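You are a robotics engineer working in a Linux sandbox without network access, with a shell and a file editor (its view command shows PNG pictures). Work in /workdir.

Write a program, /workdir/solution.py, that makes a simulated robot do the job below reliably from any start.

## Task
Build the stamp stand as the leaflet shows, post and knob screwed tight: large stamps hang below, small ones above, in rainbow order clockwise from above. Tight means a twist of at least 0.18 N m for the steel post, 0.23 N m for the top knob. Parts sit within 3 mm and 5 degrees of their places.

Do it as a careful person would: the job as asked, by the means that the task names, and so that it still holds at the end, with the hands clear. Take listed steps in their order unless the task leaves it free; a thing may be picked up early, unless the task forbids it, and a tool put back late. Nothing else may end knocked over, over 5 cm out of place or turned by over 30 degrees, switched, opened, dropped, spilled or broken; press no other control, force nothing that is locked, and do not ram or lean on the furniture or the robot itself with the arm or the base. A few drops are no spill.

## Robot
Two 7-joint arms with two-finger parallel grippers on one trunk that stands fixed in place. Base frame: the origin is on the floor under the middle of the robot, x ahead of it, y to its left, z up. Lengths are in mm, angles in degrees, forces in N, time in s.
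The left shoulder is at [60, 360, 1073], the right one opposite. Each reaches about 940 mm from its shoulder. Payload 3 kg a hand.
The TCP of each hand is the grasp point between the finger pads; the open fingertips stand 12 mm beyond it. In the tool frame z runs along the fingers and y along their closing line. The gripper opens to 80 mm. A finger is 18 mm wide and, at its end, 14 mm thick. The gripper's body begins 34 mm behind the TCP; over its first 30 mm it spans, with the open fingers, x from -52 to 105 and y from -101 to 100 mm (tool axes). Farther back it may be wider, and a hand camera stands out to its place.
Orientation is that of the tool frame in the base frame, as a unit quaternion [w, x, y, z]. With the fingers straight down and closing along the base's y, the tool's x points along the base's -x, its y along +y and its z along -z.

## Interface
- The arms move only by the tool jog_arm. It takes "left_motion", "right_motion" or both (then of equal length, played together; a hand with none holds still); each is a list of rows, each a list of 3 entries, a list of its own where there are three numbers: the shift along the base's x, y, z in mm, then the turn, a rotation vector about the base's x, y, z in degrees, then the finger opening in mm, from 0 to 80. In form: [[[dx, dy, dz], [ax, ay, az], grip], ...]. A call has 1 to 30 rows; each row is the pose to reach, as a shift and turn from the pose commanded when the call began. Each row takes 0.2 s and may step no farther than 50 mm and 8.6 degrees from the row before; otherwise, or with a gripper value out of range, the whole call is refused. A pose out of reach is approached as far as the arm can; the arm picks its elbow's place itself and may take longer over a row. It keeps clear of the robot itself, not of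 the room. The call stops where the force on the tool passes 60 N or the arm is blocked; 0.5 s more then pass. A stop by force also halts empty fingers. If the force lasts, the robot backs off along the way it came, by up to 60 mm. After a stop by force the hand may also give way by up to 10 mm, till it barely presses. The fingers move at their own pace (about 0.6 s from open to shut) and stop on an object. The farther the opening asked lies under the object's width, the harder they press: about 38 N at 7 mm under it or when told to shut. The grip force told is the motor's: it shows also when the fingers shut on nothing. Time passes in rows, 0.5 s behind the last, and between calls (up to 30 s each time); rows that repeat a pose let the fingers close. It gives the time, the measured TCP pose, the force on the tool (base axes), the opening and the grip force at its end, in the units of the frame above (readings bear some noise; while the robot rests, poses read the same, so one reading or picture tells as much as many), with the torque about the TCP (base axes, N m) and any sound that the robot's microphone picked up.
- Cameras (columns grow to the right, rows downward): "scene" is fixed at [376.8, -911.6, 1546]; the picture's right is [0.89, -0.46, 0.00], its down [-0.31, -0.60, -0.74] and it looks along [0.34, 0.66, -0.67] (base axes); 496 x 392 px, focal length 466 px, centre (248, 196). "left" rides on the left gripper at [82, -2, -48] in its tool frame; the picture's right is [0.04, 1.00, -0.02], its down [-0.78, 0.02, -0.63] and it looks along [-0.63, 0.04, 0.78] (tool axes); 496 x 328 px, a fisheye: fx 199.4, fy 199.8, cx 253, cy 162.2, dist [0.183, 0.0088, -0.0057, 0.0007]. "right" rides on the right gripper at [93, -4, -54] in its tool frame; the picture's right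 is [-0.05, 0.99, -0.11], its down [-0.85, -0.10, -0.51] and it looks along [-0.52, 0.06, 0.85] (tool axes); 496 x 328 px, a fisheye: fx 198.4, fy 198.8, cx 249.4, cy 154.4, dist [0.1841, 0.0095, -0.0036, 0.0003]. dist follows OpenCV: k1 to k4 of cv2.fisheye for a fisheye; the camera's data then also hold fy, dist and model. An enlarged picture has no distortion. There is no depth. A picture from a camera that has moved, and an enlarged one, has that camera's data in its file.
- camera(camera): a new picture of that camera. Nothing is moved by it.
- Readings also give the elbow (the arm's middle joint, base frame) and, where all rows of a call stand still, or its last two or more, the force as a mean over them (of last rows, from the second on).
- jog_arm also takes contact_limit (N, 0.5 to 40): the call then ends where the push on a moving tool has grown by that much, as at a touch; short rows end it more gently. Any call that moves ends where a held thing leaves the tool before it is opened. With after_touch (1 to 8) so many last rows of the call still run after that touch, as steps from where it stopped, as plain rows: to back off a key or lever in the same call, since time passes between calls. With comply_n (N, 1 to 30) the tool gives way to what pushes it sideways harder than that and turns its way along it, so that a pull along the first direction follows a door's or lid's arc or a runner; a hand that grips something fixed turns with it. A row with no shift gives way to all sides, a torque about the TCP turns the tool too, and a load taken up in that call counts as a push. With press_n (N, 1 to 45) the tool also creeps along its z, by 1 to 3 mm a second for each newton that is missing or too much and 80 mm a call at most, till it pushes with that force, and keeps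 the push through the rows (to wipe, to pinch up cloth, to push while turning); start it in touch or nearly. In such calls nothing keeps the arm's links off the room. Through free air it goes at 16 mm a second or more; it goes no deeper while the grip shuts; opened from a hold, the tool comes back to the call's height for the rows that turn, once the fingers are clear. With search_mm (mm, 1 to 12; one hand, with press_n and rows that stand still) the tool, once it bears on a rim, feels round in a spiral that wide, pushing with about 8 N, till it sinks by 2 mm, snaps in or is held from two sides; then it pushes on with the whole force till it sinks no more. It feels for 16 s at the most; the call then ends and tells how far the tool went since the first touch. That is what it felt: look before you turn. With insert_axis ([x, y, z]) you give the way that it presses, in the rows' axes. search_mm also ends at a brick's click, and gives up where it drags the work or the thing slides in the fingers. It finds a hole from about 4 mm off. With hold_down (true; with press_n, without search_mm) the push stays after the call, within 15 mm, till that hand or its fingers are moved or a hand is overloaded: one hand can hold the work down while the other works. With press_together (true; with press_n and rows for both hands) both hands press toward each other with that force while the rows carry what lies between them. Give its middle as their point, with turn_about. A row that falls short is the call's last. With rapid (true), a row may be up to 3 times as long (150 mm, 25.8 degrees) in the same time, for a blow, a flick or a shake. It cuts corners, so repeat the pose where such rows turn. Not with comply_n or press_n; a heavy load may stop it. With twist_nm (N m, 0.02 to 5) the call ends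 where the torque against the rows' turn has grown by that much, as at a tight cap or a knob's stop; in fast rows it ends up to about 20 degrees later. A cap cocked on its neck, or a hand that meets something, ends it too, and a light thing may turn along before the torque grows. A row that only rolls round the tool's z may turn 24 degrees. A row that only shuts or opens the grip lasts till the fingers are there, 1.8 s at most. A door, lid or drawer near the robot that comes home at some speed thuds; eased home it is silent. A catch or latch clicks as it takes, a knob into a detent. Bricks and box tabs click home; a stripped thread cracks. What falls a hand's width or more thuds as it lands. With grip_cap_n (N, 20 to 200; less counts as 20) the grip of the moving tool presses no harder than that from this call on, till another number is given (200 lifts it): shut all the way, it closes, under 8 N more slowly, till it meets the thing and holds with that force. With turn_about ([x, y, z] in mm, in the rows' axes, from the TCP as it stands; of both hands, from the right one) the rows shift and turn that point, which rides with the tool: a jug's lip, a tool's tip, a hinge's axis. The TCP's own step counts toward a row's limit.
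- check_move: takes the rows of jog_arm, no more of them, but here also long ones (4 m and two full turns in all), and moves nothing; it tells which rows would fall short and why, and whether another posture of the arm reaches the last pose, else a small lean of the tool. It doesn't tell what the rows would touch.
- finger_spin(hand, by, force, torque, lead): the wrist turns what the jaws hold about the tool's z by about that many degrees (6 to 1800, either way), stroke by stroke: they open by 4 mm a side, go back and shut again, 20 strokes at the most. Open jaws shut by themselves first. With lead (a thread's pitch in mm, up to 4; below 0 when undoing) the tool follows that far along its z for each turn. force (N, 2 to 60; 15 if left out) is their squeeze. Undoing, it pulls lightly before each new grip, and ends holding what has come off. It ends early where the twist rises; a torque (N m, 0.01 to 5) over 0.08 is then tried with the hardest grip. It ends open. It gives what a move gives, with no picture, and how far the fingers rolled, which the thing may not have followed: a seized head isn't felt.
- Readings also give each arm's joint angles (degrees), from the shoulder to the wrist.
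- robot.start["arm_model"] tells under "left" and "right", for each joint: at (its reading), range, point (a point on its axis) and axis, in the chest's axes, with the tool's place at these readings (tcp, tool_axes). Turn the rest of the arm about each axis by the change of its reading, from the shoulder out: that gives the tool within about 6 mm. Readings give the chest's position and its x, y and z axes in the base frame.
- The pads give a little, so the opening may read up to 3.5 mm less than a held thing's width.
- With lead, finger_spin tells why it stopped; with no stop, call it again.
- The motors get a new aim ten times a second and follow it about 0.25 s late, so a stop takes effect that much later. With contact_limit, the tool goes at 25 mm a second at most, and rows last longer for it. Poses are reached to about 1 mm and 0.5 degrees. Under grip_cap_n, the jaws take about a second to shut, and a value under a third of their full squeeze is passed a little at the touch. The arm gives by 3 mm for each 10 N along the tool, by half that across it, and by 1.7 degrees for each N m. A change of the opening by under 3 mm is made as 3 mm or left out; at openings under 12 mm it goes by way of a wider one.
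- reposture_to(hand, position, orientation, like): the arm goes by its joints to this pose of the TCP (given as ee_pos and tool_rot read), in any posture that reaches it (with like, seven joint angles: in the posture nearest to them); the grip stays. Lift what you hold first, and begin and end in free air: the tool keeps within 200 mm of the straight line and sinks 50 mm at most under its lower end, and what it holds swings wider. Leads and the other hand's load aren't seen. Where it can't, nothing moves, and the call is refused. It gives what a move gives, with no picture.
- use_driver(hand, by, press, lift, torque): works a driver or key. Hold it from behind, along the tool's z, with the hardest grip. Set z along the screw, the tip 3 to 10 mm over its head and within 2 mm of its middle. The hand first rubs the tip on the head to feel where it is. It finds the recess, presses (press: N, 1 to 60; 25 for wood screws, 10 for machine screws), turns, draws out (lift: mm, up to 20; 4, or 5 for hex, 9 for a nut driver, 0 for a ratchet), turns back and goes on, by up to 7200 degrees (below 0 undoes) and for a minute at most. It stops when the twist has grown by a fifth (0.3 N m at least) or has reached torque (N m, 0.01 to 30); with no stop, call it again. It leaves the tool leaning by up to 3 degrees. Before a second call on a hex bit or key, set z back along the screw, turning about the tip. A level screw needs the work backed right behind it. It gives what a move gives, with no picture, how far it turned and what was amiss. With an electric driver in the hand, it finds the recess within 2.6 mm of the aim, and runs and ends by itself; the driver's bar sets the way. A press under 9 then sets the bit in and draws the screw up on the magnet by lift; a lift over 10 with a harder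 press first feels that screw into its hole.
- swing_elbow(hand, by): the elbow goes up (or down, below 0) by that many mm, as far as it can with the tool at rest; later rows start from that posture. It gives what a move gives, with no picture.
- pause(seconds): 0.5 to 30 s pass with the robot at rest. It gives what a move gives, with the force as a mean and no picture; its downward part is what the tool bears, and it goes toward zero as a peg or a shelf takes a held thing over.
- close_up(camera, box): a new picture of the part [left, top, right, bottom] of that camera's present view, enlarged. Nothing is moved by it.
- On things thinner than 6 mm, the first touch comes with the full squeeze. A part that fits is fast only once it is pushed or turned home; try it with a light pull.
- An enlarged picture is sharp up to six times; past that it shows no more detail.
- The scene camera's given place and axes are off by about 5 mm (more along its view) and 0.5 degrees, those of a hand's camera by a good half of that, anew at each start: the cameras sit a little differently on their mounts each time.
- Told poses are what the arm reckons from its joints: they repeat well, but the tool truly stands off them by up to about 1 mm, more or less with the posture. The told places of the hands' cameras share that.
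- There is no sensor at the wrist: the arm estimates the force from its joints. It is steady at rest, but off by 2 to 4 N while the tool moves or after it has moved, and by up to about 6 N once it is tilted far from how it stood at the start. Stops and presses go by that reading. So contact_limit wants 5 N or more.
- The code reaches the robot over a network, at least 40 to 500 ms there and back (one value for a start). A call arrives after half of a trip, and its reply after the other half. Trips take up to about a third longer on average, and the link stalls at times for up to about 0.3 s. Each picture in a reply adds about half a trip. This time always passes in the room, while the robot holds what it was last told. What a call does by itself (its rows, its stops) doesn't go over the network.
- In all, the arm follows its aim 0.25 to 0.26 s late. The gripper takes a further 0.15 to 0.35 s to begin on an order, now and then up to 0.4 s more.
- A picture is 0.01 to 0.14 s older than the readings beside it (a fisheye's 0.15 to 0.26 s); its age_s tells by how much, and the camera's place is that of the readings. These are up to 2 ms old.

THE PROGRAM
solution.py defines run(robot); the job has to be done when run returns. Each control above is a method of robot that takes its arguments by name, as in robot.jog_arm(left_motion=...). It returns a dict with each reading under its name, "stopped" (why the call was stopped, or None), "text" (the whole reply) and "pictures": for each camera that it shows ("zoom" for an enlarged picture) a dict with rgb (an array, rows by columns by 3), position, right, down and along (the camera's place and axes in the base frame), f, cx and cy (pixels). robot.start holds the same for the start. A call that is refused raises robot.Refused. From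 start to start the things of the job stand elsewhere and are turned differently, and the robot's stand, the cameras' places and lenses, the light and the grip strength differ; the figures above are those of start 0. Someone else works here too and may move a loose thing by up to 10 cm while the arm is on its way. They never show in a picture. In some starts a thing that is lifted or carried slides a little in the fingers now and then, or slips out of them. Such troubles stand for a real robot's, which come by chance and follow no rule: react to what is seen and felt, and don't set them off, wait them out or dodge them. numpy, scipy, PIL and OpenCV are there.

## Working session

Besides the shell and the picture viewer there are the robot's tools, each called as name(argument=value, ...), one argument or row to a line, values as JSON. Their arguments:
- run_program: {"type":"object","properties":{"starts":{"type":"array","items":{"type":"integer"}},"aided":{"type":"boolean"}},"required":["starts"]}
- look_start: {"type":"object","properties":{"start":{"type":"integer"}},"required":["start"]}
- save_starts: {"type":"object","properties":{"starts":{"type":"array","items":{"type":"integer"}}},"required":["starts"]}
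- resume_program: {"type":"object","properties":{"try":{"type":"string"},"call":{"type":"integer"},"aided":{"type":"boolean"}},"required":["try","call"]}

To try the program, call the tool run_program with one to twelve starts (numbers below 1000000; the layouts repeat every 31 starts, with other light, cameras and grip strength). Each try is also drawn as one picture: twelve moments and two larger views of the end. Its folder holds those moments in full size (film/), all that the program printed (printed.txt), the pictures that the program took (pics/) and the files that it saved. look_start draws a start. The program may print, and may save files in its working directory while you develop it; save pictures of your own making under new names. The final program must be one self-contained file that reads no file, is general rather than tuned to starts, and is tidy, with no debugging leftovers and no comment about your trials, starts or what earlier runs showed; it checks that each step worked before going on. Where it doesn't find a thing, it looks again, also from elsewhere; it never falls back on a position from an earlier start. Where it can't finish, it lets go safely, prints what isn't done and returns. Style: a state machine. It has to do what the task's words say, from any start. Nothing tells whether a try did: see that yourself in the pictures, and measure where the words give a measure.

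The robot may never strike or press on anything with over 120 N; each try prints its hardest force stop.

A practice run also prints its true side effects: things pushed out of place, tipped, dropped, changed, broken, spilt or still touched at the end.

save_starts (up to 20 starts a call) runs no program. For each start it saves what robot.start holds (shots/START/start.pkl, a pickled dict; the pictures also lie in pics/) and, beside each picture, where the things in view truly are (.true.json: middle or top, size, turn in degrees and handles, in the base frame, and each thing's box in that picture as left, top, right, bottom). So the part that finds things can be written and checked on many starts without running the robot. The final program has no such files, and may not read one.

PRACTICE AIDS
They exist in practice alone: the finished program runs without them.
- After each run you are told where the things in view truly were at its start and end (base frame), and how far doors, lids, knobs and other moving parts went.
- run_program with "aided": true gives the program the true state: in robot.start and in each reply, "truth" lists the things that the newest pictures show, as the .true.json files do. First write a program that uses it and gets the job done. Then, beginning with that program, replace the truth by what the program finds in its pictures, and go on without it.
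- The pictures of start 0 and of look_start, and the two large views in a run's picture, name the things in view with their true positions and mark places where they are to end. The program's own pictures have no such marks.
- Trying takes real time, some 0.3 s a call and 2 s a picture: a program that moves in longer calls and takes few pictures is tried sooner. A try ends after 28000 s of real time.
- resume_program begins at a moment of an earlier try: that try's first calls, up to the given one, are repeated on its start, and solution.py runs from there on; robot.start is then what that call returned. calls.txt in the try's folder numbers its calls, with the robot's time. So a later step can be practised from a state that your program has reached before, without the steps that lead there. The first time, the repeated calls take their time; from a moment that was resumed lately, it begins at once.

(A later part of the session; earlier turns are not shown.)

```bash
cd /workdir/dev; cat e_scene.py f_plan.py
```

```text
# ---------------------------------------------------------------- the scene

STEPS = ("large disc", "post", "large stamp", "small disc", "knob", "small stamp")
CARRIER = {
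    "large disc": ("foot", SHOULDER), "post": ("large disc", HUB_TOP), "large stamp": ("large disc", PLATE - HEAD_UNDER),
    "small disc": ("post", SHOULDER), "knob": ("small disc", HUB_TOP), "small stamp": ("small disc", PLATE - HEAD_UNDER),
}
STUD_OF = {"large disc": "foot", "post": "foot", "small disc": "post", "knob": "post"}
SCREWED = ("post", "knob")
MONITOR_BEHIND = 215.0


@functools.lru_cache(maxsize=None)
def surface_points(kind):
    points = []
    for _, radius, low, high in Part(kind, pose(), 1.0).cylinders():
        for z in np.linspace(low, high, int((high - low) / 16) + 2):
            for r in np.arange(radius, 3.0, -12.0) if z == high else [radius]:
                points.append(heading(np.linspace(0, 360, 6 + int(0.55 * r), endpoint=False)) * r + Z * z)
    return np.concatenate(points)


def sheet_points(corner, across, up, step):
    a, b = np.meshgrid(*(np.linspace(0, 1, int(norm(side) / step) + 2) for side in (across, up)))
    return corner + np.outer(a, across) + np.outer(b, up)


def move_together(parts, motion):
    for part in parts:
        part.T = motion @ part.T


class Scene:
    """What is known of the desk: the stand so far, the loose parts and those yet to be found."""

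    def __init__(self, desk, foot, discs, leaflet):
        self.desk, self.leaflet = desk, leaflet
        self.stand, self.loose = [foot], list(discs)
        self.missing = [Part(kind, foot.T, foot.scale, colour) for kind in OTHER_SIZE for colour in RAINBOW]
        self.missing += [Part(kind, foot.T, foot.scale) for kind in ("post", "knob")]
        self.stand_known = True
        self.area, self.block = None, None
        width, slope = (LEAFLET_WIDTH + 8) * Y, turn(Y * LEAFLET_LEAN) @ Z * LEAFLET_LENGTH
        self.fixed = apply(leaflet, np.concatenate([
            sheet_points(-width / 2 - 5 * X, width, slope, 12.0),
            sheet_points(-width / 2 + 5 * Z, width, X * slope[0], 25.0),
            sheet_points(MONITOR_BEHIND * X - 420 * Y, 760 * Y, 430 * Z, 22.0)]))

    @property
    def foot(self):
        return self.stand[0]

    @property
    def lead(self):
        """The part by which the stand is measured: its uppermost disc, or the bare foot."""
        return self.mounted("small disc") or self.mounted("large disc") or self.foot

    @property
    def known(self):
        return self.stand + self.loose

    def mounted(self, kind):
        return next((part for part in self.stand if part.kind == kind), None)

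    def put(self, part, group=None):
        """Files the part under the stand, the loose or the missing parts; under none while it is held."""
        for parts in (self.stand, self.loose, self.missing):
            if part in parts and part.kind != "foot":
                parts.remove(part)
        if group is not None and part.kind != "foot":
            group.append(part)

    def set_measures(self, desk, scale):
        for part in self.known + self.missing:
            part.T, part.scale = pose([*part.origin[:2], desk], part.T[:3, :3]), scale
        self.desk = desk

    def mark_out(self):
        """Notes the area that the kit lies in, which is sure to be desk, and the post's block."""
        points = np.concatenate([part.origin + RING * part.radius for part in self.known])
        self.area = cv2.convexHull(np.float32(points[:, :2]))
        post = next((part for part in self.loose if part.kind == "post"), None)
        if post is not None:
            self.block = post.origin.copy()
            self.fixed = np.concatenate([self.fixed, post.origin + np.outer([0, 8, 16, 24], Z)])

    def obstacles(self, without=()):
        parts = [part for part in self.known if part not in without]
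        return np.concatenate([self.fixed] + [apply(part.T, surface_points(part.kind) * part.scale) for part in parts])

    def place_of(self, part):
        """The pose in which the part belongs on the stand. A stamp's x axis points out of its slot."""
        kind, height = CARRIER[part.kind]
        carrier = self.mounted(kind)
        if not part.colour:
            yaw = self.mounted("large disc").yaw if part.kind == "small disc" else 0.0
            return pose([*self.mounted(STUD_OF[part.kind]).origin[:2], carrier.point(height)[2]], turn(Z * yaw))
        yaw = carrier.yaw - 60 * RAINBOW.index(part.colour)
        return pose(carrier.point(height) + heading(yaw) * (carrier.radius - SEAT_DEPTH * part.scale), turn(Z * yaw))

    def off_place(self, part):
        """How far the part is shifted from its place, and how far its slots are turned from the lower disc's."""
        place = self.place_of(part)
        return part.origin - place[:3, 3], wrap(part.yaw - bearing(place[:3, 0]), 60) * (part.kind == "small disc")

    def sits_well(self, part):
        shift, angle = self.off_place(part)
        return abs(angle) < 2.0 and (not part.colour or norm(shift) < 1.8)

    def find_on_stand(self, part, view):
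        """Measures a disc on its stud or a stamp in its slot. False if it isn't there."""
        place, others = self.place_of(part), self.known
        for out in (0, 6, 12, 18) if part.colour else (0,):
            trial = part.at(pose(place[:3, 3] + out * place[:3, 0], turn(Z * part.yaw)))
            if not part.colour:
                turn_to_slots(trial, [view])
            fit([trial], [view], desk_freedoms(trial) + (slide(Z),) * (not part.colour), others)
            if trial.score >= GOOD_FIT and abs(trial.origin[2] - place[2, 3]) < 3.5:
                yaw = bearing(place[:3, 0]) + wrap(trial.yaw - bearing(place[:3, 0]), 60)
                part.T = pose(trial.origin, turn(Z * yaw))
                return True
        return False

    def free_spots(self, part, room):
        """Places on the desk with this much room all round."""
        spots = work_grid(12.0, self.desk).reshape(-1, 3)
        spots = spots[[cv2.pointPolygonTest(self.area, (x, y), True) > part.radius - 25 for x, y, _ in spots]]
        points = self.obstacles([part])
        gaps = cKDTree(points[points[:, 2] < self.desk + 130, :2]).query(spots[:, :2])[0]
        if self.block is not None:
            gaps = np.minimum(gaps, norm(spots - self.block) - 65)
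        return spots[gaps > room], gaps[gaps > room]

    def observe(self, view, held=()):
        """Brings the scene up to date with a view."""
        view.leaflet = self.leaflet
        if all(part.kind != "foot" for part in held):
            self.follow_stand(view, held)
        for part in list(self.loose):
            others = [*self.known, *held]
            if view.pixels_per_mm(part.centre) > 0.75 and Outline(part, view, others).share > 0.6:
                trial = part.at(part.T)
                part.score = fit([trial], [view], desk_freedoms(part), others, reach=4.0)
                if part.score >= GOOD_FIT:
                    part.T = trial.T
                elif part.score < 0.35:
                    self.put(part, self.missing)
        self.look_for_missing([view], held)

    def look_for_missing(self, views, held=()):
        for view in views:
            view.leaflet = self.leaflet
        for fallen in (False, True):
            for part in list(self.missing):
                if find(part, views, self.desk, [*self.known, *held], fallen):
                    self.put(part, self.loose)

    def follow_stand(self, view, held):
        """Measures the stand, and looks for it if it isn't where it was."""
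        lead = self.lead
        share = Outline(lead, view, [*self.known, *held]).share
        if self.stand_known and (share < 0.3 or view.pixels_per_mm(lead.centre) < 0.75):
            return
        freedoms = desk_freedoms(lead) + (slide(Z),) * int(share > 0.55)
        self.stand_known = self.fit_stand(lead, lead.T, view, freedoms, held)
        if not self.stand_known:
            guesses = candidates(lead, [view], lead.origin[2], others=self.loose, most=3)
            guesses += candidates(self.foot, [view], self.desk, others=self.loose, most=3)
            for origin in [lead.origin] + [np.r_[guess.origin[:2], lead.origin[2]] for guess in guesses]:
                if self.fit_stand(lead, self.likeliest_turn(lead, origin, view), view, desk_freedoms(lead), held, 12.0):
                    self.stand_known = True
                    break

    def fit_stand(self, lead, T, view, freedoms, held, reach=5.0):
        trials = [part.at(T @ inverse(lead.T) @ part.T) for part in self.stand]
        trial = trials[self.stand.index(lead)]
        if fit([trial], [view], freedoms, [*trials, *self.loose, *held], reach) < GOOD_FIT:
            return False
        move_together(self.stand, trial.T @ inverse(lead.T))
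        return True

    def likeliest_turn(self, lead, origin, view):
        """The pose of the stand's leading part at this place, turned by its slots and the stamps' colours."""
        trial = lead.at(pose(origin, lead.T[:3, :3]))
        if "disc" in lead.kind:
            turn_to_slots(trial, [view])

        def colours_seen(T):
            heads = [(part.hues, apply(T @ inverse(lead.T), part.point(HEAD_TOP - 5) + RING * 7)) for part in self.stand if part.colour]
            return sum(view.tint(view.project(head), hues).sum() for hues, head in heads)

        return max((turned(trial.T, Z * 60 * k) for k in range(6)), key=colours_seen)


# ---------------------------------------------------------------- planning

HAND_BOXES = (
    ((-22, -103, -60), (22, 103, -33)),
    ((-33, -103, -106), (33, 103, -55)),
    ((-54, -19, -84), (-28, 19, -43)),
    ((25, -20, -104), (80, 20, -66)),
    ((-50, -92, -160), (50, 92, -104)),
    ((-62, -62, -270), (62, 62, -160)),
)
GRASP_TILTS = {"stamp": (0, 8, 15, 22, 30, -15, -25, -35, -45), "disc": (0, 10, -12, -22, -32), "other": (0, 15, -15, -30, -42)}
LYING_TILTS = (-48, -43, 0)
HOVER, LIFT, SLOT_LIFT, STUD_GAP, SPARE_OPENING = 60.0, 40.0, 12.0, 18.0, 13.0
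EASY_COST = 16.0
LEAST_ROOM, AMPLE_ROOM, TRAVEL_ROOM = 2.5, 12.0, 16.0

Grasp = collections.namedtuple("Grasp", "cost part arm tilt T")


def fingertip_depth(tilt):
    return 12 * np.cos(np.radians(tilt)) + 9 * abs(np.sin(np.radians(tilt)))


def grasp_height(part, tilt):
    """How far above its lower end an upright part is gripped."""
    if part.colour:
        return HEAD_UNDER * part.scale + 2.5 + fingertip_depth(tilt)
    if "disc" in part.kind:
        return PLATE * part.scale + 1.8 + fingertip_depth(tilt)
    return KNOB_UNDER * part.scale + 8 if part.kind == "knob" else STUD_TOP * part.scale - 30


def hover_over(T):
    return shifted(T, -HOVER * T[:3, 2])


class Planner:
    """Chooses grasps and ways that the arms can reach and that keep them clear of everything."""

    def __init__(self, scene, arms):
        self.scene, self.arms = scene, arms
        self.banned = []

    def room(self, arm, T, points, opening, held=None):
        """The least distance from the arm, and from what it holds (in the tool frame), to the points."""
        camera = arm.mount[:3, 3] - 11 * arm.mount[:3, 2]
        boxes = np.array([*HAND_BOXES, (camera - 19, camera + 19), *finger_boxes(opening)], float)
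        middles, halves = boxes.mean(1), (boxes[:, 1] - boxes[:, 0]) / 2
        lowest = T[2, 3] + middles @ T[2, :3] - halves @ abs(T[2, :3])
        room = min(30.0, lowest[:len(HAND_BOXES) + 1].min() - self.scene.desk)
        local = (points - T[:3, 3]) @ T[:3, :3]
        local = local[(abs(local[:, 0]) < 150) & (abs(local[:, 1]) < 130)]
        near = local[local[:, 2] < 40]
        if len(near):
            room = min(room, norm(np.maximum(abs(near[:, None] - middles) - halves, 0)).min())
        if held is not None and len(local):
            room = min(room, held.distance(local).min())
        flange = T[:3, 3] - WRIST_BACK * T[:3, 2]
        tall = points[points[:, 2] > flange[2] - 95] - flange
        if len(tall):
            forearm = unit(arm.shoulder - flange)
            room = min(room, norm(tall - np.outer(np.clip(tall @ forearm, 0, 400), forearm)).min() - 62)
        return room

    def cost(self, arm, poses, points, opening, held=None):
        """How awkward a run through the poses is; infinite if it can't be done. `held` counts at the first."""
        last = poses[-1]
        if not all(arm.reaches(T) for T in (poses[0], last)) or any(
                arm is other and norm(T[:3, 3] - last[:3, 3]) < 15 and norm(turn_vector(T[:3, :3].T @ last[:3, :3])) < 16
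                for other, T in self.banned):
            return np.inf
        room = np.inf
        for T in poses[::-1]:
            room = min(room, self.room(arm, T, points, opening, held if T is poses[0] else None))
            if room < LEAST_ROOM:
                return np.inf
        return (max(0.0, AMPLE_ROOM - room) + 0.06 * max(0.0, arm.stretch(last) - 630)
                + 0.05 * angle_between(last[:3, 2], -Z) + 0.02 * abs(arm.roll(last)))

    def grasps(self, part, tilts=None, yaws=range(0, 360, 12)):
        """The best grasp of the part for each arm and each tilt of the tool."""
        points = self.scene.obstacles([part] + [self.scene.mounted(CARRIER[part.kind][0])] if part in self.scene.stand[1:] else [part])
        points = points[norm((points - part.origin)[:, :2]) < 420]
        if not part.upright and abs(part.axis[2]) < 0.7:
            tilts, yaws = LYING_TILTS, [bearing(part.axis), bearing(-part.axis)]
        found = []
        for arm, tilt in itertools.product(self.arms, tilts or GRASP_TILTS.get(part.kind.split()[-1], GRASP_TILTS["other"])):
            if part.upright:
                point = part.origin + part.axis * grasp_height(part, tilt)
            else:
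                point = part.origin + part.axis * np.mean(part.cylinders()[GRIP_PIECE[part.kind]][2:])
                point[2] = max(point[2], self.scene.desk + 2 + fingertip_depth(tilt))
            if arm.stretch(pose(point, tool_axes(arm.azimuth(point), abs(tilt)))) > WRIST_REACH[1]:
                continue
            options = []
            for T in (pose(point, tool_axes(yaw, tilt)) for yaw in yaws):
                if T[:3, 2] @ part.axis < 0.3 or part.axis[2] < -0.7:
                    way = [hover_over(T), shifted(T, -T[:3, 2] * HOVER / 3), shifted(T, Z * LIFT), T]
                    options.append(Grasp(self.cost(arm, way, points, part.grip_width + SPARE_OPENING), part, arm, tilt, T))
            found += sorted(options, key=lambda grasp: grasp.cost)[:1]
        return sorted((grasp for grasp in found if np.isfinite(grasp.cost)), key=lambda grasp: grasp.cost)

    def way_in(self, part, place, hold, spin, on_desk=False):
        """The tool's poses that bring a held part to a place, turned by `spin` about its own axis."""
        if on_desk:
            offsets = [LIFT * Z, 0 * Z]
        elif part.colour:
            out = place[:3, 0] * (SEAT_DEPTH * part.scale + part.radius + 9)
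            offsets = [out + SLOT_LIFT * Z, SLOT_LIFT * Z, 0 * Z]
        else:
            offsets = [(self.scene.mounted(STUD_OF[part.kind]).point(STUD_TOP)[2] + STUD_GAP - place[2, 3]) * Z, 0 * Z]
        return [shifted(turned(place, Z * spin), offset) @ inverse(hold) for offset in offsets]

    def placing(self, arm, part, hold, place, on_desk=False):
        """The cost and the spin of the best way to bring a held part to a place."""
        points = self.scene.obstacles([part] if on_desk else [part, self.scene.mounted(CARRIER[part.kind][0])])
        points = points[norm((points - place[:3, 3])[:, :2]) < 420]
        if not on_desk and not part.colour:
            points = points[norm((points - place[:3, 3])[:, :2]) > 20]
        options = []
        for spin in range(0, 360, 60 if part.kind == "small disc" and not on_desk else 12):
            way = self.way_in(part, place, hold, spin, on_desk)
            cost = self.cost(arm, way, points, part.grip_width + SPARE_OPENING, part.at(hold))
            if part.colour and not on_desk:
                cost += 0.02 * abs(wrap(bearing(way[-1][:3, 0]) - bearing(place[:3, 0])))
            options.append((cost, spin))
        return min(options)

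    def best_direct(self, grasps, place):
        """The grasp with which one hand best takes a part all the way to a place, and what that costs
        on top of the part's easiest grasp."""
        best = np.inf, None
        for grasp in grasps:
            cost = grasp.cost - grasps[0].cost + 10 * (grasp.tilt != 0 and grasp.part.kind in SCREWED)
            if cost < best[0] - 2:
                cost += self.placing(grasp.arm, grasp.part, inverse(grasp.T) @ grasp.part.T, place)[0]
                if cost < best[0]:
                    best = cost, grasp
        return best

    def next_move(self, grasps):
        """How far to turn the stand first, if at all, and the grasp to go on with; None if there is none."""
        def options(angle):
            motion = turned(pose(), -angle * Z, self.scene.foot.origin)
            found = [self.best_direct(choice, motion @ self.scene.place_of(part)) for part, choice in grasps.items()]
            return sorted(found, key=lambda option: option[0])

        now = options(0)
        if now[0][0] < EASY_COST or not next(iter(grasps)).colour:
            return 0, now[0][1]
        turns = {angle: options(angle) for angle in range(30, 271, 30)}
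        angle = min(turns, key=lambda angle: sum(min(cost, 2.5 * EASY_COST) for cost, _ in turns[angle]))
        return (angle, turns[angle][0][1]) if turns[angle][0][0] < now[0][0] - 4 else (0, now[0][1])

    def resting_place(self, arm, part, hold):
        """A free place and spin to set a held part down at, upright if it can be, and handy for the stand."""
        foot = self.scene.foot
        builder = min(self.arms, key=lambda other: norm(foot.origin - other.shoulder))
        for lean in (0, 12, 90, 108):
            spots, gaps = self.scene.free_spots(part, part.height + 10 if lean >= 90 else part.radius + 12)
            far = norm((spots - builder.shoulder)[:, :2]) - (750 if part is foot else 690)
            rating = norm(spots - part.origin) + 6 * np.maximum(far, 0) + 4 * np.maximum(part.radius + 45 - gaps, 0)
            leaning = turn(unit(swing(hold[:3, 2], -Z)) @ hold[:3, :3] * -lean)
            tried = []
            for spot in spots[np.argsort(rating)]:
                if len(tried) < 25 and all(norm(spot - other) > 30 for other in tried):
                    tried.append(spot)
                    place = pose(spot - Z * part.at(pose(rotation=leaning)).lowest, leaning)
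                    cost, spin = self.placing(arm, part, hold, place, on_desk=True)
                    if cost < 16:
                        return place, spin
        raise Trouble(f"there is no place to set the {part} down")

    def route(self, arm, goal, held=None, without=()):
        """The stations of a clear way to the goal, as low over the desk as there is one."""
        points, start = self.scene.obstacles(without), arm.T
        ends = [(T, self.room(arm, T, points, arm.gap, held)) for T in (start, goal)]

        def clear(a, b):
            for T in arm.way(a, b, step=22.0, ramp=1):
                needed = min(TRAVEL_ROOM, *(room - 1 + 0.15 * max(0.0, norm(T[:3, 3] - end[:3, 3]) - 40
                                            + 2 * norm(turn_vector(T[:3, :3].T @ end[:3, :3]))) for end, room in ends))
                if not arm.reaches(T, 8.0) or self.room(arm, T, points, arm.gap, held) < needed:
                    return False
            return True

        def raised(T, height, back):
            T = shifted(T, Z * (height - T[2, 3]))
            return shifted(T, -heading(arm.azimuth(T[:3, 3])) * max(back, 1.1 * (arm.stretch(T) - WRIST_REACH[1])))

        if clear(start, goal):
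            return [goal]
        for rise, back in itertools.product(range(0, 330, 30), (0.0, 70.0)):
            height = max(start[2, 3], goal[2, 3]) + rise
            stations = [raised(start, height, back), raised(goal, height, back), goal]
            if clear(*stations[:2]) and clear(start, stations[0]) and clear(*stations[1:]):
                return stations
        return None
```

```bash
cd /workdir/dev; cat g_job.py z_dev.py
```

```text
# ---------------------------------------------------------------- the job

OVERVIEW_HEIGHT = 1115.0
OVERVIEWS = ((440.0, 10.0), (520.0, 20.0), (380.0, 0.0))
CALIBRATION_POSES = ((-70, 0, 290), (-70, 0, 165), (0, 18, 165), (85, 0, 165), (165, -22, 165))
SEARCH_GRID = tuple(itertools.product((500.0, 780.0), (-620.0, -360.0, -100.0, 160.0, 400.0)))
STROKE, TIGHT_TWIST = 270.0, 0.4
MOST_SETBACKS = 8


class Job:
    """The state machine. Each state is a method that returns the next state, or None at the end."""

    def __init__(self, robot):
        readings = dict(robot.start)
        self.robot = robot
        self.arms = [Arm(robot, hand, readings) for hand in HANDS]
        self.arm = self.arms[1]
        self.scene = self.planner = None
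        self.views, self.measures = [], {}
        self.overviews = itertools.cycle(OVERVIEWS)
        self.part = self.grasp = self.hold = None
        self.relay, self.spin, self.stand_turn = False, 0.0, 0.0
        self.way_out = []
        self.tight = set()
        self.setbacks = collections.Counter()

    def run(self):
        state = self.survey
        while state is not None:
            try:
                state = state()
            except (Trouble, self.robot.Refused) as trouble:
                self.setbacks[self.part] += 1
                if self.setbacks[self.part] < MOST_SETBACKS:
                    state = self.recover
                else:
                    print(f"Giving up: {trouble}.")
                    state = self.finish

    # ------------------------------------------------------------ moves and looks that the states share

    def held(self):
        return [] if self.hold is None else [self.part.at(self.arm.T @ self.hold)]

    def travel(self, goal, purpose=None, opening=None):
        """Takes the working arm to the goal. If it can't get there, the pose `purpose` isn't chosen again."""
        arm = self.arm
        if opening is not None:
            arm.opening = opening
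        held = None if self.hold is None else self.part.at(self.hold)
        stations = self.planner.route(arm, goal, held, [self.part] if held else [])
        if stations is None or not arm.can_go(*stations, *([] if purpose is None else [purpose])):
            self.planner.banned.append((arm, goal if purpose is None else purpose))
            raise Trouble(f"the {arm.hand} arm has no way to the {self.part}")
        arm.move(*stations)

    def park(self, arm):
        self.arm = arm
        goal = pose([400.0, 500.0 * arm.side, OVERVIEW_HEIGHT], tool_axes(0.0))
        if not arm.is_at(goal, 30.0):
            self.travel(goal)

    def use(self, arm):
        """Makes this the working arm, with the other one out of its way."""
        self.park(self.arms[1 - self.arms.index(arm)])
        self.arm = arm
        return arm

    def look(self, point=None, radius=None, beside=()):
        """Takes a picture and measures in it the held part, the stand and the loose parts."""
        view = self.arm.look(point, radius)
        if self.hold is not None:
            self.hold = measure_hold(self.part, self.hold, view, self.scene.known)
        self.scene.observe(view, [*self.held(), *beside])
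        if point is not None and (self.scene.missing or not self.scene.stand_known):
            self.scene.observe(self.arm.look(), [*self.held(), *beside])
        return view

    def go_and_look(self, point, roll, height=230.0, radius=None):
        """Looks at a point on the desk from nearby, with the hand rolled so far from its usual yaw."""
        arm = self.use(min(self.arms, key=lambda arm: norm(point - arm.shoulder) - 150 * (arm is self.arm)))
        yaw = arm.azimuth(point) - arm.side * roll
        T = pose([*(point - 70 * heading(yaw))[:2], self.scene.desk + height], tool_axes(yaw))
        points = self.scene.obstacles()
        while arm.stretch(T) > WRIST_REACH[1] - 10 or self.planner.room(arm, T, points, 80.0) < 25:
            T = shifted(T, 10 * Z - 15 * heading(arm.azimuth(T[:3, 3])))
        self.travel(T)
        return self.look(None if radius is None else point, radius)

    def take(self, grasp):
        """Closes the fingers on a part, after a last look at it. False if things have moved since the plan."""
        part, arm, scene = grasp.part, self.use(grasp.arm), self.scene
        before = {other: other.T for other in scene.known}
        self.travel(hover_over(grasp.T), grasp.T, part.grip_width + SPARE_OPENING)
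        self.look(*(self.stand_ball() if part in scene.stand else (part.centre, part.radius + 70)))
        if not scene.stand_known or scene.missing or any(norm(p.origin - T[:3, 3]) > 8 for p, T in before.items()):
            return False
        if part.upright:
            T = shifted(grasp.T, part.origin - before[part][:3, 3])
        else:
            T = part.T @ inverse(before[part]) @ grasp.T
        self.way_out = [hover_over(T)]
        if arm.creep(shifted(T, -24 * T[:3, 2])) or arm.creep(T):
            raise Trouble(f"the fingers met something at the {part}")
        self.close_on(part)
        return True

    def close_on(self, part):
        self.arm.grip(0)
        if abs(self.arm.gap + 1 - part.grip_width) > 4.5:
            raise Trouble(f"the fingers didn't close on the {part}")

    def carry(self, part):
        """Notes that the part now rides with the hand, midway between the fingers."""
        self.hold = inverse(self.arm.T) @ part.T
        self.hold[1, 3] = 0.0
        self.scene.put(part)

    def release(self):
        """Opens the fingers and draws the hand back."""
        arm = self.arm
        if self.hold is not None:
            self.part.T, self.hold = arm.T @ self.hold, None
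        self.way_out = [hover_over(arm.T)]
        arm.grip(max(arm.gap, self.part.grip_width) + SPARE_OPENING - 2)
        self.back_out()

    def back_out(self):
        way, self.way_out = self.way_out, []
        if way:
            self.arm.move(*way, step=12.0)

    def stand_ball(self):
        lead = self.scene.lead
        return lead.centre, lead.radius + 35

    def line_up(self, back):
        """Brings the held part near its place and measures both. Returns the way in, or None if it has changed."""
        def way_in():
            return self.planner.way_in(self.part, self.scene.place_of(self.part), self.hold, self.spin)

        planned = way_in()
        self.travel(shifted(planned[0], back), planned[-1])
        self.look()
        way = way_in()
        change = inverse(planned[0]) @ way[0]
        return way if self.scene.stand_known and norm(change[:3, 3]) < 7 and norm(turn_vector(change[:3, :3])) < 5 else None

    def top_grasp(self, part, angle):
        """A grasp along the axis of the post or the knob, from which the hand can roll clockwise by the angle."""
        point = part.origin + Z * grasp_height(part, 0)
        arm = min(self.arms, key=lambda arm: max(arm.stretch(pose(point, DOWN)), 660 + (arm is not self.arm)))
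        low, high = ROLL_RANGE[arm.hand]
        return Grasp(0.0, part, arm, 0, pose(point, tool_axes(arm.azimuth(point) + np.clip(angle / 2, low + 5 + angle, high - 5))))

    def stroke(self, angle, speed, sink, **options):
        """Rolls clockwise by `speed` a row while aiming `sink` mm lower. Returns the angle and whether it stopped."""
        arm, start = self.arm, self.arm.T
        angles = np.linspace(0, angle, int(np.ceil(abs(angle) / speed)) + 1)
        poses = [shifted(turned(start, start[:3, 2] * a), -Z * (sink + (sink > 0) * THREAD_PITCH * a / 360)) for a in angles]
        stopped = arm.play([poses[0], *poses, shifted(poses[-1], Z * sink)], **options)
        return arm.attitude(start)[1] - arm.attitude(arm.T)[1], bool(stopped)

    def regrip(self, T):
        """Opens the fingers, rolls back to the pose T and closes them again."""
        arm = self.arm
        arm.grip(self.part.grip_width + SPARE_OPENING)
        start = arm.T
        angle = arm.attitude(T)[1] - arm.attitude(start)[1]
        arm.play([turned(start, -start[:3, 2] * angle * share) for share in eased(abs(angle) / 22, 2)])
        arm.move(T)
        self.close_on(self.part)

    # ------------------------------------------------------------ states: getting to know the desk

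    def survey(self):
        """Looks over the desk from above and finds its height, the foot, the discs and the leaflet."""
        (left, right), (x, tilt) = self.arms, next(self.overviews)
        self.views = []
        for arm, y in ((right, -520.0), (left, 0.0), (left, 280.0), (right, -250.0)):
            rise = Z * max(0.0, OVERVIEW_HEIGHT - 60 - arm.T[2, 3])
            arm.move(shifted(arm.T, rise), pose([x, y, OVERVIEW_HEIGHT], tool_axes(0.0, tilt)))
            self.views.append((arm, arm.look()))
        views = sorted((view for _, view in self.views), key=lambda view: view.T[1, 3])
        desk, parts = find_desk_height(views), []
        for kind in ("foot", "large disc", "small disc"):
            parts.append(first_sight(kind, parts[0].scale if parts else 1.0, views, desk, parts))
            if parts[-1] is None:
                raise Trouble(f"the {kind} isn't to be seen")
        leaflet = find_leaflet(views, parts[0])
        if leaflet is None:
            raise Trouble("the leaflet isn't to be seen")
        self.scene = Scene(desk, parts[0], parts[1:], leaflet)
        self.planner = Planner(self.scene, self.arms)
        return self.calibrate

    def calibrate(self):
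        """Looks at a large part from all round, to learn how a camera sits, the desk's height and the kit's scale."""
        arm = next((arm for arm in self.arms[::-1] if arm not in self.measures), None)
        if arm is None:
            return self.take_stock
        self.use(arm)
        part = min(self.scene.known, key=lambda part: norm(part.origin - arm.shoulder))
        azimuth, views = arm.azimuth(part.origin), []
        for roll, tilt, height in CALIBRATION_POSES:
            T = pose(part.origin + Z * height, tool_axes(azimuth - arm.side * roll, tilt))
            self.travel(shifted(T, -heading(azimuth) * max(20 + 1.5 * abs(tilt), 1.1 * (arm.stretch(T) - 680))))
            views.append(arm.look(part.point(10.0), 110.0))
            if not settle(part.at(part.T), views[-1:], (), 16.0):
                raise Trouble(f"the {part} isn't where it was")
        if fit_mount(part, views, ()) < 0.7:
            raise Trouble(f"the {arm.hand} camera's views don't agree")
        arm.mount = views[0].mount
        self.measures[arm] = part.origin[2], part.scale
        return self.calibrate

    def take_stock(self):
        """Finds the small parts in the survey's views."""
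        for arm, view in self.views:
            view.mount = arm.mount
        self.scene.set_measures(*np.mean(list(self.measures.values()), 0))
        self.scene.look_for_missing([view for _, view in self.views])
        return self.search

    def search(self):
        """Looks from other places until nothing is missing."""
        scene = self.scene
        last_seen = (scene.missing[0] if scene.missing and scene.stand_known else scene.foot).origin
        outlooks = [(last_seen[:2], roll) for roll in (0, 80, -70, 160)] * (scene.area is not None)
        outlooks += [(spot, roll) for roll in (0, 80) for spot in SEARCH_GRID]
        for spot, roll in outlooks:
            if scene.stand_known and not scene.missing:
                break
            with contextlib.suppress(Trouble):
                self.views.append((self.arm, self.go_and_look(np.array([*spot, scene.desk]), roll)))
        if scene.missing or not scene.stand_known:
            print(f"Not found: the {scene.missing[0] if scene.missing else 'stand'}.")
            return self.finish
        if scene.area is None:
            tell_colours_apart([part for part in scene.loose if part.colour], [view for _, view in self.views])
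            scene.mark_out()
        return self.choose

    # ------------------------------------------------------------ states: building

    def choose(self):
        """Decides what comes next in the leaflet's order, and how to get at it."""
        scene, planner = self.scene, self.planner
        if self.hold is not None:
            return self.deliver
        if scene.missing or not scene.stand_known:
            return self.search
        if scene.stand[-1].kind in SCREWED and scene.stand[-1] not in self.tight:
            self.part = scene.stand[-1]
            return self.screw
        if not scene.loose:
            return self.inspect
        top = pose(scene.foot.point(2 * STUD_TOP), DOWN)
        if len(scene.stand) == 1 and min(arm.stretch(top) for arm in self.arms) > WRIST_REACH[1]:
            return self.plan_relay({scene.foot: planner.grasps(scene.foot)})
        step = min(STEPS.index(part.kind) for part in scene.loose)
        grasps = {part: planner.grasps(part) for part in scene.loose if part.kind == STEPS[step]}
        self.stand_turn, self.grasp = planner.next_move(grasps)
        if self.grasp is None:
            return self.plan_relay(grasps)
        self.part, self.relay = self.grasp.part, False
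        return self.turn_stand if self.stand_turn else self.fetch

    def plan_relay(self, grasps):
        """Picks a part to be set down in a handier place: one that is due, or else one that is in its way."""
        self.part = next(iter(grasps))
        neighbours = sorted(self.scene.loose, key=lambda other: norm(other.origin - self.part.origin))[1:4]
        for options in itertools.chain(grasps.values(), map(self.planner.grasps, neighbours)):
            if options:
                self.grasp, self.part, self.relay = options[0], options[0].part, True
                return self.fetch
        raise Trouble(f"the {self.part} can't be gripped")

    def fetch(self):
        """Picks the chosen part up. A disc will hide the stand, so the stand is measured first."""
        part, arm = self.part, self.use(self.grasp.arm)
        if "disc" in part.kind and not self.relay:
            self.sight_stud()
        if not self.take(self.grasp):
            return self.choose
        self.carry(part)
        self.way_out = [shifted(arm.T, LIFT * Z)]
        self.back_out()
        if "disc" in part.kind:
            self.look()
        return self.deliver

    def sight_stud(self):
        stud = self.scene.mounted(STUD_OF[self.part.kind]).point(STUD_TOP)
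        T = pose(stud + 40 * Z, tool_axes(self.arm.azimuth(stud)))
        self.travel(shifted(T, T[:3, 0] * max(0.0, 1.1 * (self.arm.stretch(T) - WRIST_REACH[1] + 3))))
        self.look(*self.stand_ball())

    def deliver(self):
        """Decides where the held part goes: to its place if the hand can take it there, else back to the desk."""
        if self.relay or not self.scene.stand_known:
            return self.set_down
        cost, self.spin = self.planner.placing(self.arm, self.part, self.hold, self.scene.place_of(self.part))
        if not np.isfinite(cost):
            return self.set_down
        return self.hang if self.part.colour else self.mount

    def set_down(self):
        """Sets the held part down on a free spot of the desk."""
        arm, part = self.arm, self.part
        place, spin = self.planner.resting_place(arm, part, self.hold)
        above, down = self.planner.way_in(part, place, self.hold, spin, on_desk=True)
        self.travel(above, down)
        self.way_out = [above]
        arm.creep(shifted(down, 3 * Z), limit=6.0) or arm.creep(shifted(down, -4 * Z), step=1.5, limit=5.0)
        self.scene.put(part, self.scene.loose)
        self.release()
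        part.T = pose([*part.origin[:2], place[2, 3]], turn(Z * spin) @ place[:3, :3])
        self.look(part.centre, part.radius + 70)
        return self.choose

    def mount(self):
        """Lowers a disc, the post or the knob over its stud."""
        arm, part = self.arm, self.part
        way = self.line_up(0 * Z)
        if way is None:
            return self.deliver
        above, seat = way
        tip = above[2, 3] - STUD_GAP
        self.way_out = [above]
        touched = arm.creep(shifted(above, (6 - STUD_GAP) * Z), limit=6.0) or arm.creep(shifted(seat, -4 * Z), step=2.5, limit=6.0)
        if touched and arm.T[2, 3] > tip - 3:
            arm.play([arm.T] * 4, press_n=8.0, search_mm=5.0, insert_axis=[0.0, 0.0, -1.0])
            touched = arm.creep(shifted(arm.T, Z * (seat[2, 3] - 4 - arm.T[2, 3])), step=2.5, limit=6.0)
        if not touched or arm.T[2, 3] > (tip - 3 if part.kind in SCREWED else seat[2, 3] + 3):
            self.relay = "disc" in part.kind
            raise Trouble(f"the {part} didn't go onto its stud")
        if part.kind in SCREWED:
            self.scene.put(part, self.scene.stand)
            return self.screw
        self.release()
        return self.check

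    def hang(self):
        """Slides a stamp's neck into its slot and lowers its head onto the disc."""
        arm = self.arm
        out = self.scene.place_of(self.part)[:3, 0]
        way = self.line_up(35 * Z + 10 * out)
        if way is None:
            return self.deliver
        entry, over, seat = way
        self.way_out = [arm.T]
        if arm.creep(entry, shifted(entry, -out * (self.part.radius + 2))):
            raise Trouble(f"the {self.part} met something before its slot")
        self.way_out = [entry] + self.way_out
        if arm.creep(over, shifted(seat, 0.3 * Z), step=4.0, limit=8.0) and norm((arm.T - seat)[:2, 3]) > 2.5:
            raise Trouble(f"the {self.part} didn't slide into its slot")
        self.release()
        return self.check

    def check(self):
        """Measures where the part that was just let go has come to rest."""
        scene, part = self.scene, self.part
        view = self.look(*self.stand_ball(), beside=[part]) if part.colour else self.look(beside=[part])
        if not scene.find_on_stand(part, view):
            scene.put(part, scene.missing)
            raise Trouble(f"the {part} isn't on the stand")
        scene.put(part, scene.stand)
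        return self.choose if scene.sits_well(part) else self.adjust

    def adjust(self):
        """Takes a part that is on the stand but off its place, and moves it there."""
        scene, part = self.scene, self.part
        self.setbacks[part] += 2
        grasps = self.planner.grasps(part)
        if not grasps or self.setbacks[part] >= MOST_SETBACKS:
            return self.choose
        if not self.take(min(grasps, key=lambda grasp: grasp.cost - 5 * (grasp.arm is self.arm))):
            return self.adjust
        self.carry(part)
        if "disc" in part.kind:
            self.look()
        shift, angle = scene.off_place(self.held()[0])
        start, goal = self.arm.T, turned(shifted(self.arm.T, -shift * [1, 1, 0]), -angle * Z)
        self.arm.creep(shifted(start, 3 * Z), shifted(goal, 3 * Z), goal, step=2.0)
        self.release()
        return self.check

    def screw(self):
        """Turns the post or the knob home stroke by stroke. Pressing on it keeps the foot from turning along."""
        part, scene = self.part, self.scene
        if self.hold is not None and angle_between(self.hold[:3, 2], -Z) < 3 and norm(self.hold[:3, 3] - Z * grasp_height(part, 0)) < 3:
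            part.T, self.hold = pose([*scene.place_of(part)[:2, 3], (self.arm.T @ self.hold)[2, 3]]), None
        elif self.hold is not None:
            self.release()
            part.T = pose([*scene.place_of(part)[:2, 3], part.origin[2]])
            return self.screw
        elif not self.take(self.top_grasp(part, STROKE)):
            return self.choose
        arm, total = self.arm, 0.0
        point = arm.T[:3, 3]
        end = arm.azimuth(point) + ROLL_RANGE[arm.hand][0] + 5
        while total < 8 * 360:
            self.way_out = []
            if arm.attitude(arm.T)[1] - end < 30:
                self.regrip(pose(point - Z * min(4.0, THREAD_PITCH * total / 360), tool_axes(end + STROKE)))
            angle, stopped = self.stroke(arm.attitude(arm.T)[1] - end, 12.0, 6.0, twist_nm=TIGHT_TWIST)
            total += angle
            if stopped:
                break
        self.release()
        part.T = scene.place_of(part)
        self.tight.add(part)
        self.look(*self.stand_ball())
        return self.choose

    def turn_stand(self):
        """Turns the whole stand clockwise by its top, to bring empty slots to the front."""
        self.part = self.scene.mounted("knob") or self.scene.mounted("post")
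        if self.take(self.top_grasp(self.part, self.stand_turn)):
            angle, _ = self.stroke(self.stand_turn, 10.0, -1.5)
            move_together(self.scene.stand, turned(pose(), -angle * Z, self.part.origin))
            self.release()
            self.look(*self.stand_ball())
        return self.choose

    def inspect(self):
        return self.finish

    # ------------------------------------------------------------ states: trouble and the end

    def recover(self):
        """Gets the hand back into free air after a trouble and finds out what it still holds."""
        arm = self.arm
        if self.scene is None or len(self.measures) < len(self.arms):
            return self.survey
        if self.hold is not None and arm.gap < 3:
            self.part.T, self.hold = arm.T @ self.hold, None
            self.scene.put(self.part, self.scene.missing)
            self.way_out = [shifted(arm.T, LIFT * Z)] * bool(self.way_out)
        if self.hold is None and arm.opening == 0:
            arm.grip(arm.gap + SPARE_OPENING)
        self.back_out()
        self.look()
        return self.choose

    def finish(self):
        """Lets go of what is held, takes the hands away and says what isn't done."""
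        steps = [self.back_out, self.set_down] if self.hold is not None else [self.release] * (self.arm.opening == 0)
        steps += [functools.partial(self.park, arm) for arm in self.arms if self.planner]
        for step in steps:
            with contextlib.suppress(Trouble, self.robot.Refused):
                step()
        return None


def run(robot):
    Job(robot).run()


# ================================================================ DEV LOGGING (not in the final file)
import pickle, time, traceback, types, base64, io
np.set_printoptions(precision=1, suppress=True, linewidth=200)
LOG = open('log.txt', 'w'); DV = types.SimpleNamespace(n=0, t=0.0, truth={}, job=None, pic=0, depth=0)
def log(*a): print('%4d %5.0f' % (DV.n, DV.t), *a, file=LOG, flush=True)
def plain(job):
    sc = job.scene; ps = sc.stand + sc.loose + sc.missing
    if job.part is not None and job.part not in ps: ps = ps + [job.part]
    ix = lambda L: [ps.index(p) for p in L]
    return dict(parts=[dict(p.__dict__) for p in ps], groups={k: ix(getattr(sc, k)) for k in ('stand', 'loose', 'missing')},
                scene={k: v for k, v in sc.__dict__.items() if k not in ('stand', 'loose', 'missing')}, tight=ix(job.tight),
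                arms=[dict(mount=a.mount, white=a.white, opening=a.opening, lens=a.lens) for a in job.arms], arm=job.arms.index(job.arm),
                readings={k: v for k, v in job.arm.readings.items() if k not in ('pictures', 'truth')}, hold=job.hold, relay=job.relay,
                part=None if job.part is None else ps.index(job.part), n=DV.n)
def restore(robot, d):
    robot.start = dict(d['readings'], pictures={h: a['lens'] for h, a in zip(HANDS, d['arms'])})
    job = Job(robot); ps = []
    for e in d['parts']:
        ps.append(Part(e['kind'], e['T'], e['scale'], e['colour'])); ps[-1].__dict__.update(e)
    sc = job.scene = Scene(d['scene']['desk'], ps[0], [], d['scene']['leaflet']); sc.__dict__.update(d['scene'])
    for k, v in d['groups'].items(): setattr(sc, k, [ps[i] for i in v])
    for a, e in zip(job.arms, d['arms']): a.__dict__.update(e); job.measures[a] = (sc.desk, ps[0].scale)
    job.planner = Planner(sc, job.arms); job.tight = {ps[i] for i in d['tight']}; job.arm = job.arms[d['arm']]
    job.hold, job.relay, job.part = d['hold'], d['relay'], None if d['part'] is None else ps[d['part']]; DV.n = d['n']
    return job
class Spy:
    def __init__(s, robot): s.r = robot; s.start = robot.start; s.Refused = robot.Refused
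    def __getattr__(s, name):
        def f(**kw):
            DV.n += 1; r = getattr(s.r, name)(**kw); DV.t = r.get('time', DV.t)
            for t in r.get('truth') or []: DV.truth[t['name']] = t
            h = 'left' if 'left_motion' in kw else kw.get('hand', 'right')
            if name == 'check_move' and 'every row' not in r['text']: log('   CHECK', r['text'][:400].replace('\n', ' '), DV.job.arm.readings[h + '_joint angles'])
            if name in ('jog_arm', 'reposture_to'):
                o = {k: v for k, v in kw.items() if 'motion' not in k}
                extra = [l for l in r['text'].split('\n') if not l.startswith(('time', 'left', 'right', 'chest', 'stopped'))]
                log('    .' if not (r['stopped'] or extra) else '    !', h[0], len(kw.get(h + '_motion', [])), *o.items(), r[h + '_ee_pos'], 'F', r[h + '_ft_force'], 'Mz', r[h + '_moment'][2], 'gap', r[h + '_finger_gap'], 'q', np.round(r[h + '_joint angles']).astype(int), (r['stopped'] or '')[:90], ' '.join(extra)[:250])
            if name == 'close_up': DV.last = r['pictures']['zoom']
            return r
        return f
def tname(p): return {'foot': 'stamp stand foot', 'post': 'steel post', 'knob': 'top knob'}.get(p.kind, str(p).replace(' disc', ' slotted disc'))
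def terr(p):
    t = DV.truth.get(tname(p))
    return '' if not t else f"err {p.centre - t['centre']} tilt {t['tilt']} yaw {t['yaw']}" + (f" dyaw {wrap(p.yaw - t['yaw'] - 30, 60):.1f}" if 'disc' in p.kind else '')
def patch(owner, name, after=None, before=None):
    old = getattr(owner, name) if owner else globals()[name]
    def new(*a, **k):
        if before: before(*a, **k)
        t = time.process_time(); r = old(*a, **k); DV.cpu = time.process_time() - t
        if after: after(r, *a, **k)
        return r
    new.__name__ = name
    setattr(owner, name, new) if owner else globals().__setitem__(name, new)
def state(name):
    old = getattr(Job, name)
    def new(job):
        if name in ('choose', 'deliver', 'screw', 'recover') and job.scene: pickle.dump(plain(job), open(f'st_{DV.n:04d}.pkl', 'wb'))
        log(name.upper(), job.part, job.arm.hand)
        if DV.n > STOP_CALL or (name == 'choose' and job.hold is None and len(job.scene.stand) >= STOP_STAND and job.scene.stand[-1].kind not in SCREWED): return None
        try: return old(job)
        except (Trouble, job.robot.Refused) as e: log('  TROUBLE', repr(e)); raise
    new.__name__ = name; setattr(Job, name, new)
for _n in 'survey calibrate take_stock search choose fetch deliver set_down mount hang check adjust screw turn_stand inspect recover finish'.split(): state(_n)
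def _look(view, arm, *a, **k):
    job = DV.job; DV.pic = DV.n
    p = dict(DV.last); p['rgb'] = cv2.imencode('.png', np.ascontiguousarray(p['rgb']))[1]
    d = plain(job) if job.scene else None
    if d:
        for e in d['arms']: e['lens'] = {**e['lens'], 'rgb': None}
    pickle.dump(dict(picture=p, tool=view.tool, mount=view.mount, gap=view.gap, white=arm.white, state=d, truth=dict(DV.truth)), open(f'v_{DV.n:04d}.pkl', 'wb'))
patch(Arm, 'look', _look)
patch(Scene, 'fit_stand', lambda r, sc, lead, T, view, fr, *a: log('  stand', lead, r, '%.2f' % DV.fit, len(fr), 'moved', lead.origin - T[:3, 3], '%.1f' % wrap(lead.yaw - bearing(T[:3, 0])), terr(lead)))
patch(None, 'fit', lambda r, *a, **k: setattr(DV, 'fit', r))
patch(None, 'fit_mount', lambda r, p, vs, *a: log('  calib', p, '%.2f scale %.4f' % (r, p.scale), p.origin, terr(p)))
patch(None, 'measure_hold', lambda r, p, hold, view, *a: log('  hold', p, '%.2f' % DV.fit, 'tcp shift', apply(r @ inverse(hold), 0 * Z), 'rot', turn_vector(r[:3, :3] @ hold[:3, :3].T), terr(p.at(view.tool @ r))))
def _on(r, sc, p, *a):
    sh, ang = sc.off_place(p); pl = sc.place_of(p); s = ''
    c = DV.truth.get(tname(sc.mounted(CARRIER[p.kind][0]))); t = DV.truth.get(tname(p))
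    if c and t and p.colour:
        d = np.subtract(t['centre'], c['centre']); rr = norm(d[:2]); s = 'TRUE r %+.1f t %+.1f' % (rr - (sc.mounted(CARRIER[p.kind][0]).radius - SEAT_DEPTH * p.scale), rr * np.radians(wrap(bearing(d) - c['yaw'] - 30, 60)))
    log('  placed', p, r, '%.2f' % DV.fit, 'off', sh @ pl[:3, :3], '%.1f' % ang, s, terr(p))
patch(Scene, 'find_on_stand', _on)
patch(Scene, 'put', None, lambda sc, p, g=None: (g is sc.missing or p in sc.missing and sc.area is not None) and log('  LOST' if g is sc.missing else '  FOUND', p, '%.2f' % p.score, p.origin, p.axis, terr(p)))
patch(Planner, 'next_move', lambda r, pl, g: log('  plan turn', r[0], r[1] and (str(r[1].part), r[1].arm.hand, r[1].tilt, round(r[1].arm.roll(r[1].T)), round(r[1].cost, 1)), 'cpu %.1f' % DV.cpu))
def _stroke(r, job, *a, **k):
    s = ''
    if DV.truth and TRUTH_LOOKS:
        job.robot.camera(camera=job.arm.hand); s = [(n.split()[0][:2], DV.truth[n]['centre'], DV.truth[n]['yaw']) for n in ('stamp stand foot', 'large slotted disc', 'steel post', 'small slotted disc') if n in DV.truth]
    log('  stroke', np.round(a), k, '-> %.0f' % r[0], r[1], s)
patch(Job, 'stroke', _stroke)
STOP_CALL, STOP_STAND, TRUTH_LOOKS, RESUME, FIRST = 2500, 99, False, None, 'choose'
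def run(robot):
    spy = Spy(robot)
    for t in robot.start.get('truth') or []: DV.truth[t['name']] = t
    try:
        if RESUME:
            job = DV.job = restore(spy, pickle.loads(base64.b64decode(RESUME))); job.survey = getattr(job, FIRST)
        else: job = DV.job = Job(spy)
        job.run()
    except Exception: log('CRASH', traceback.format_exc()); print('CRASH')
    log('END cpu %.0f' % time.process_time())
```

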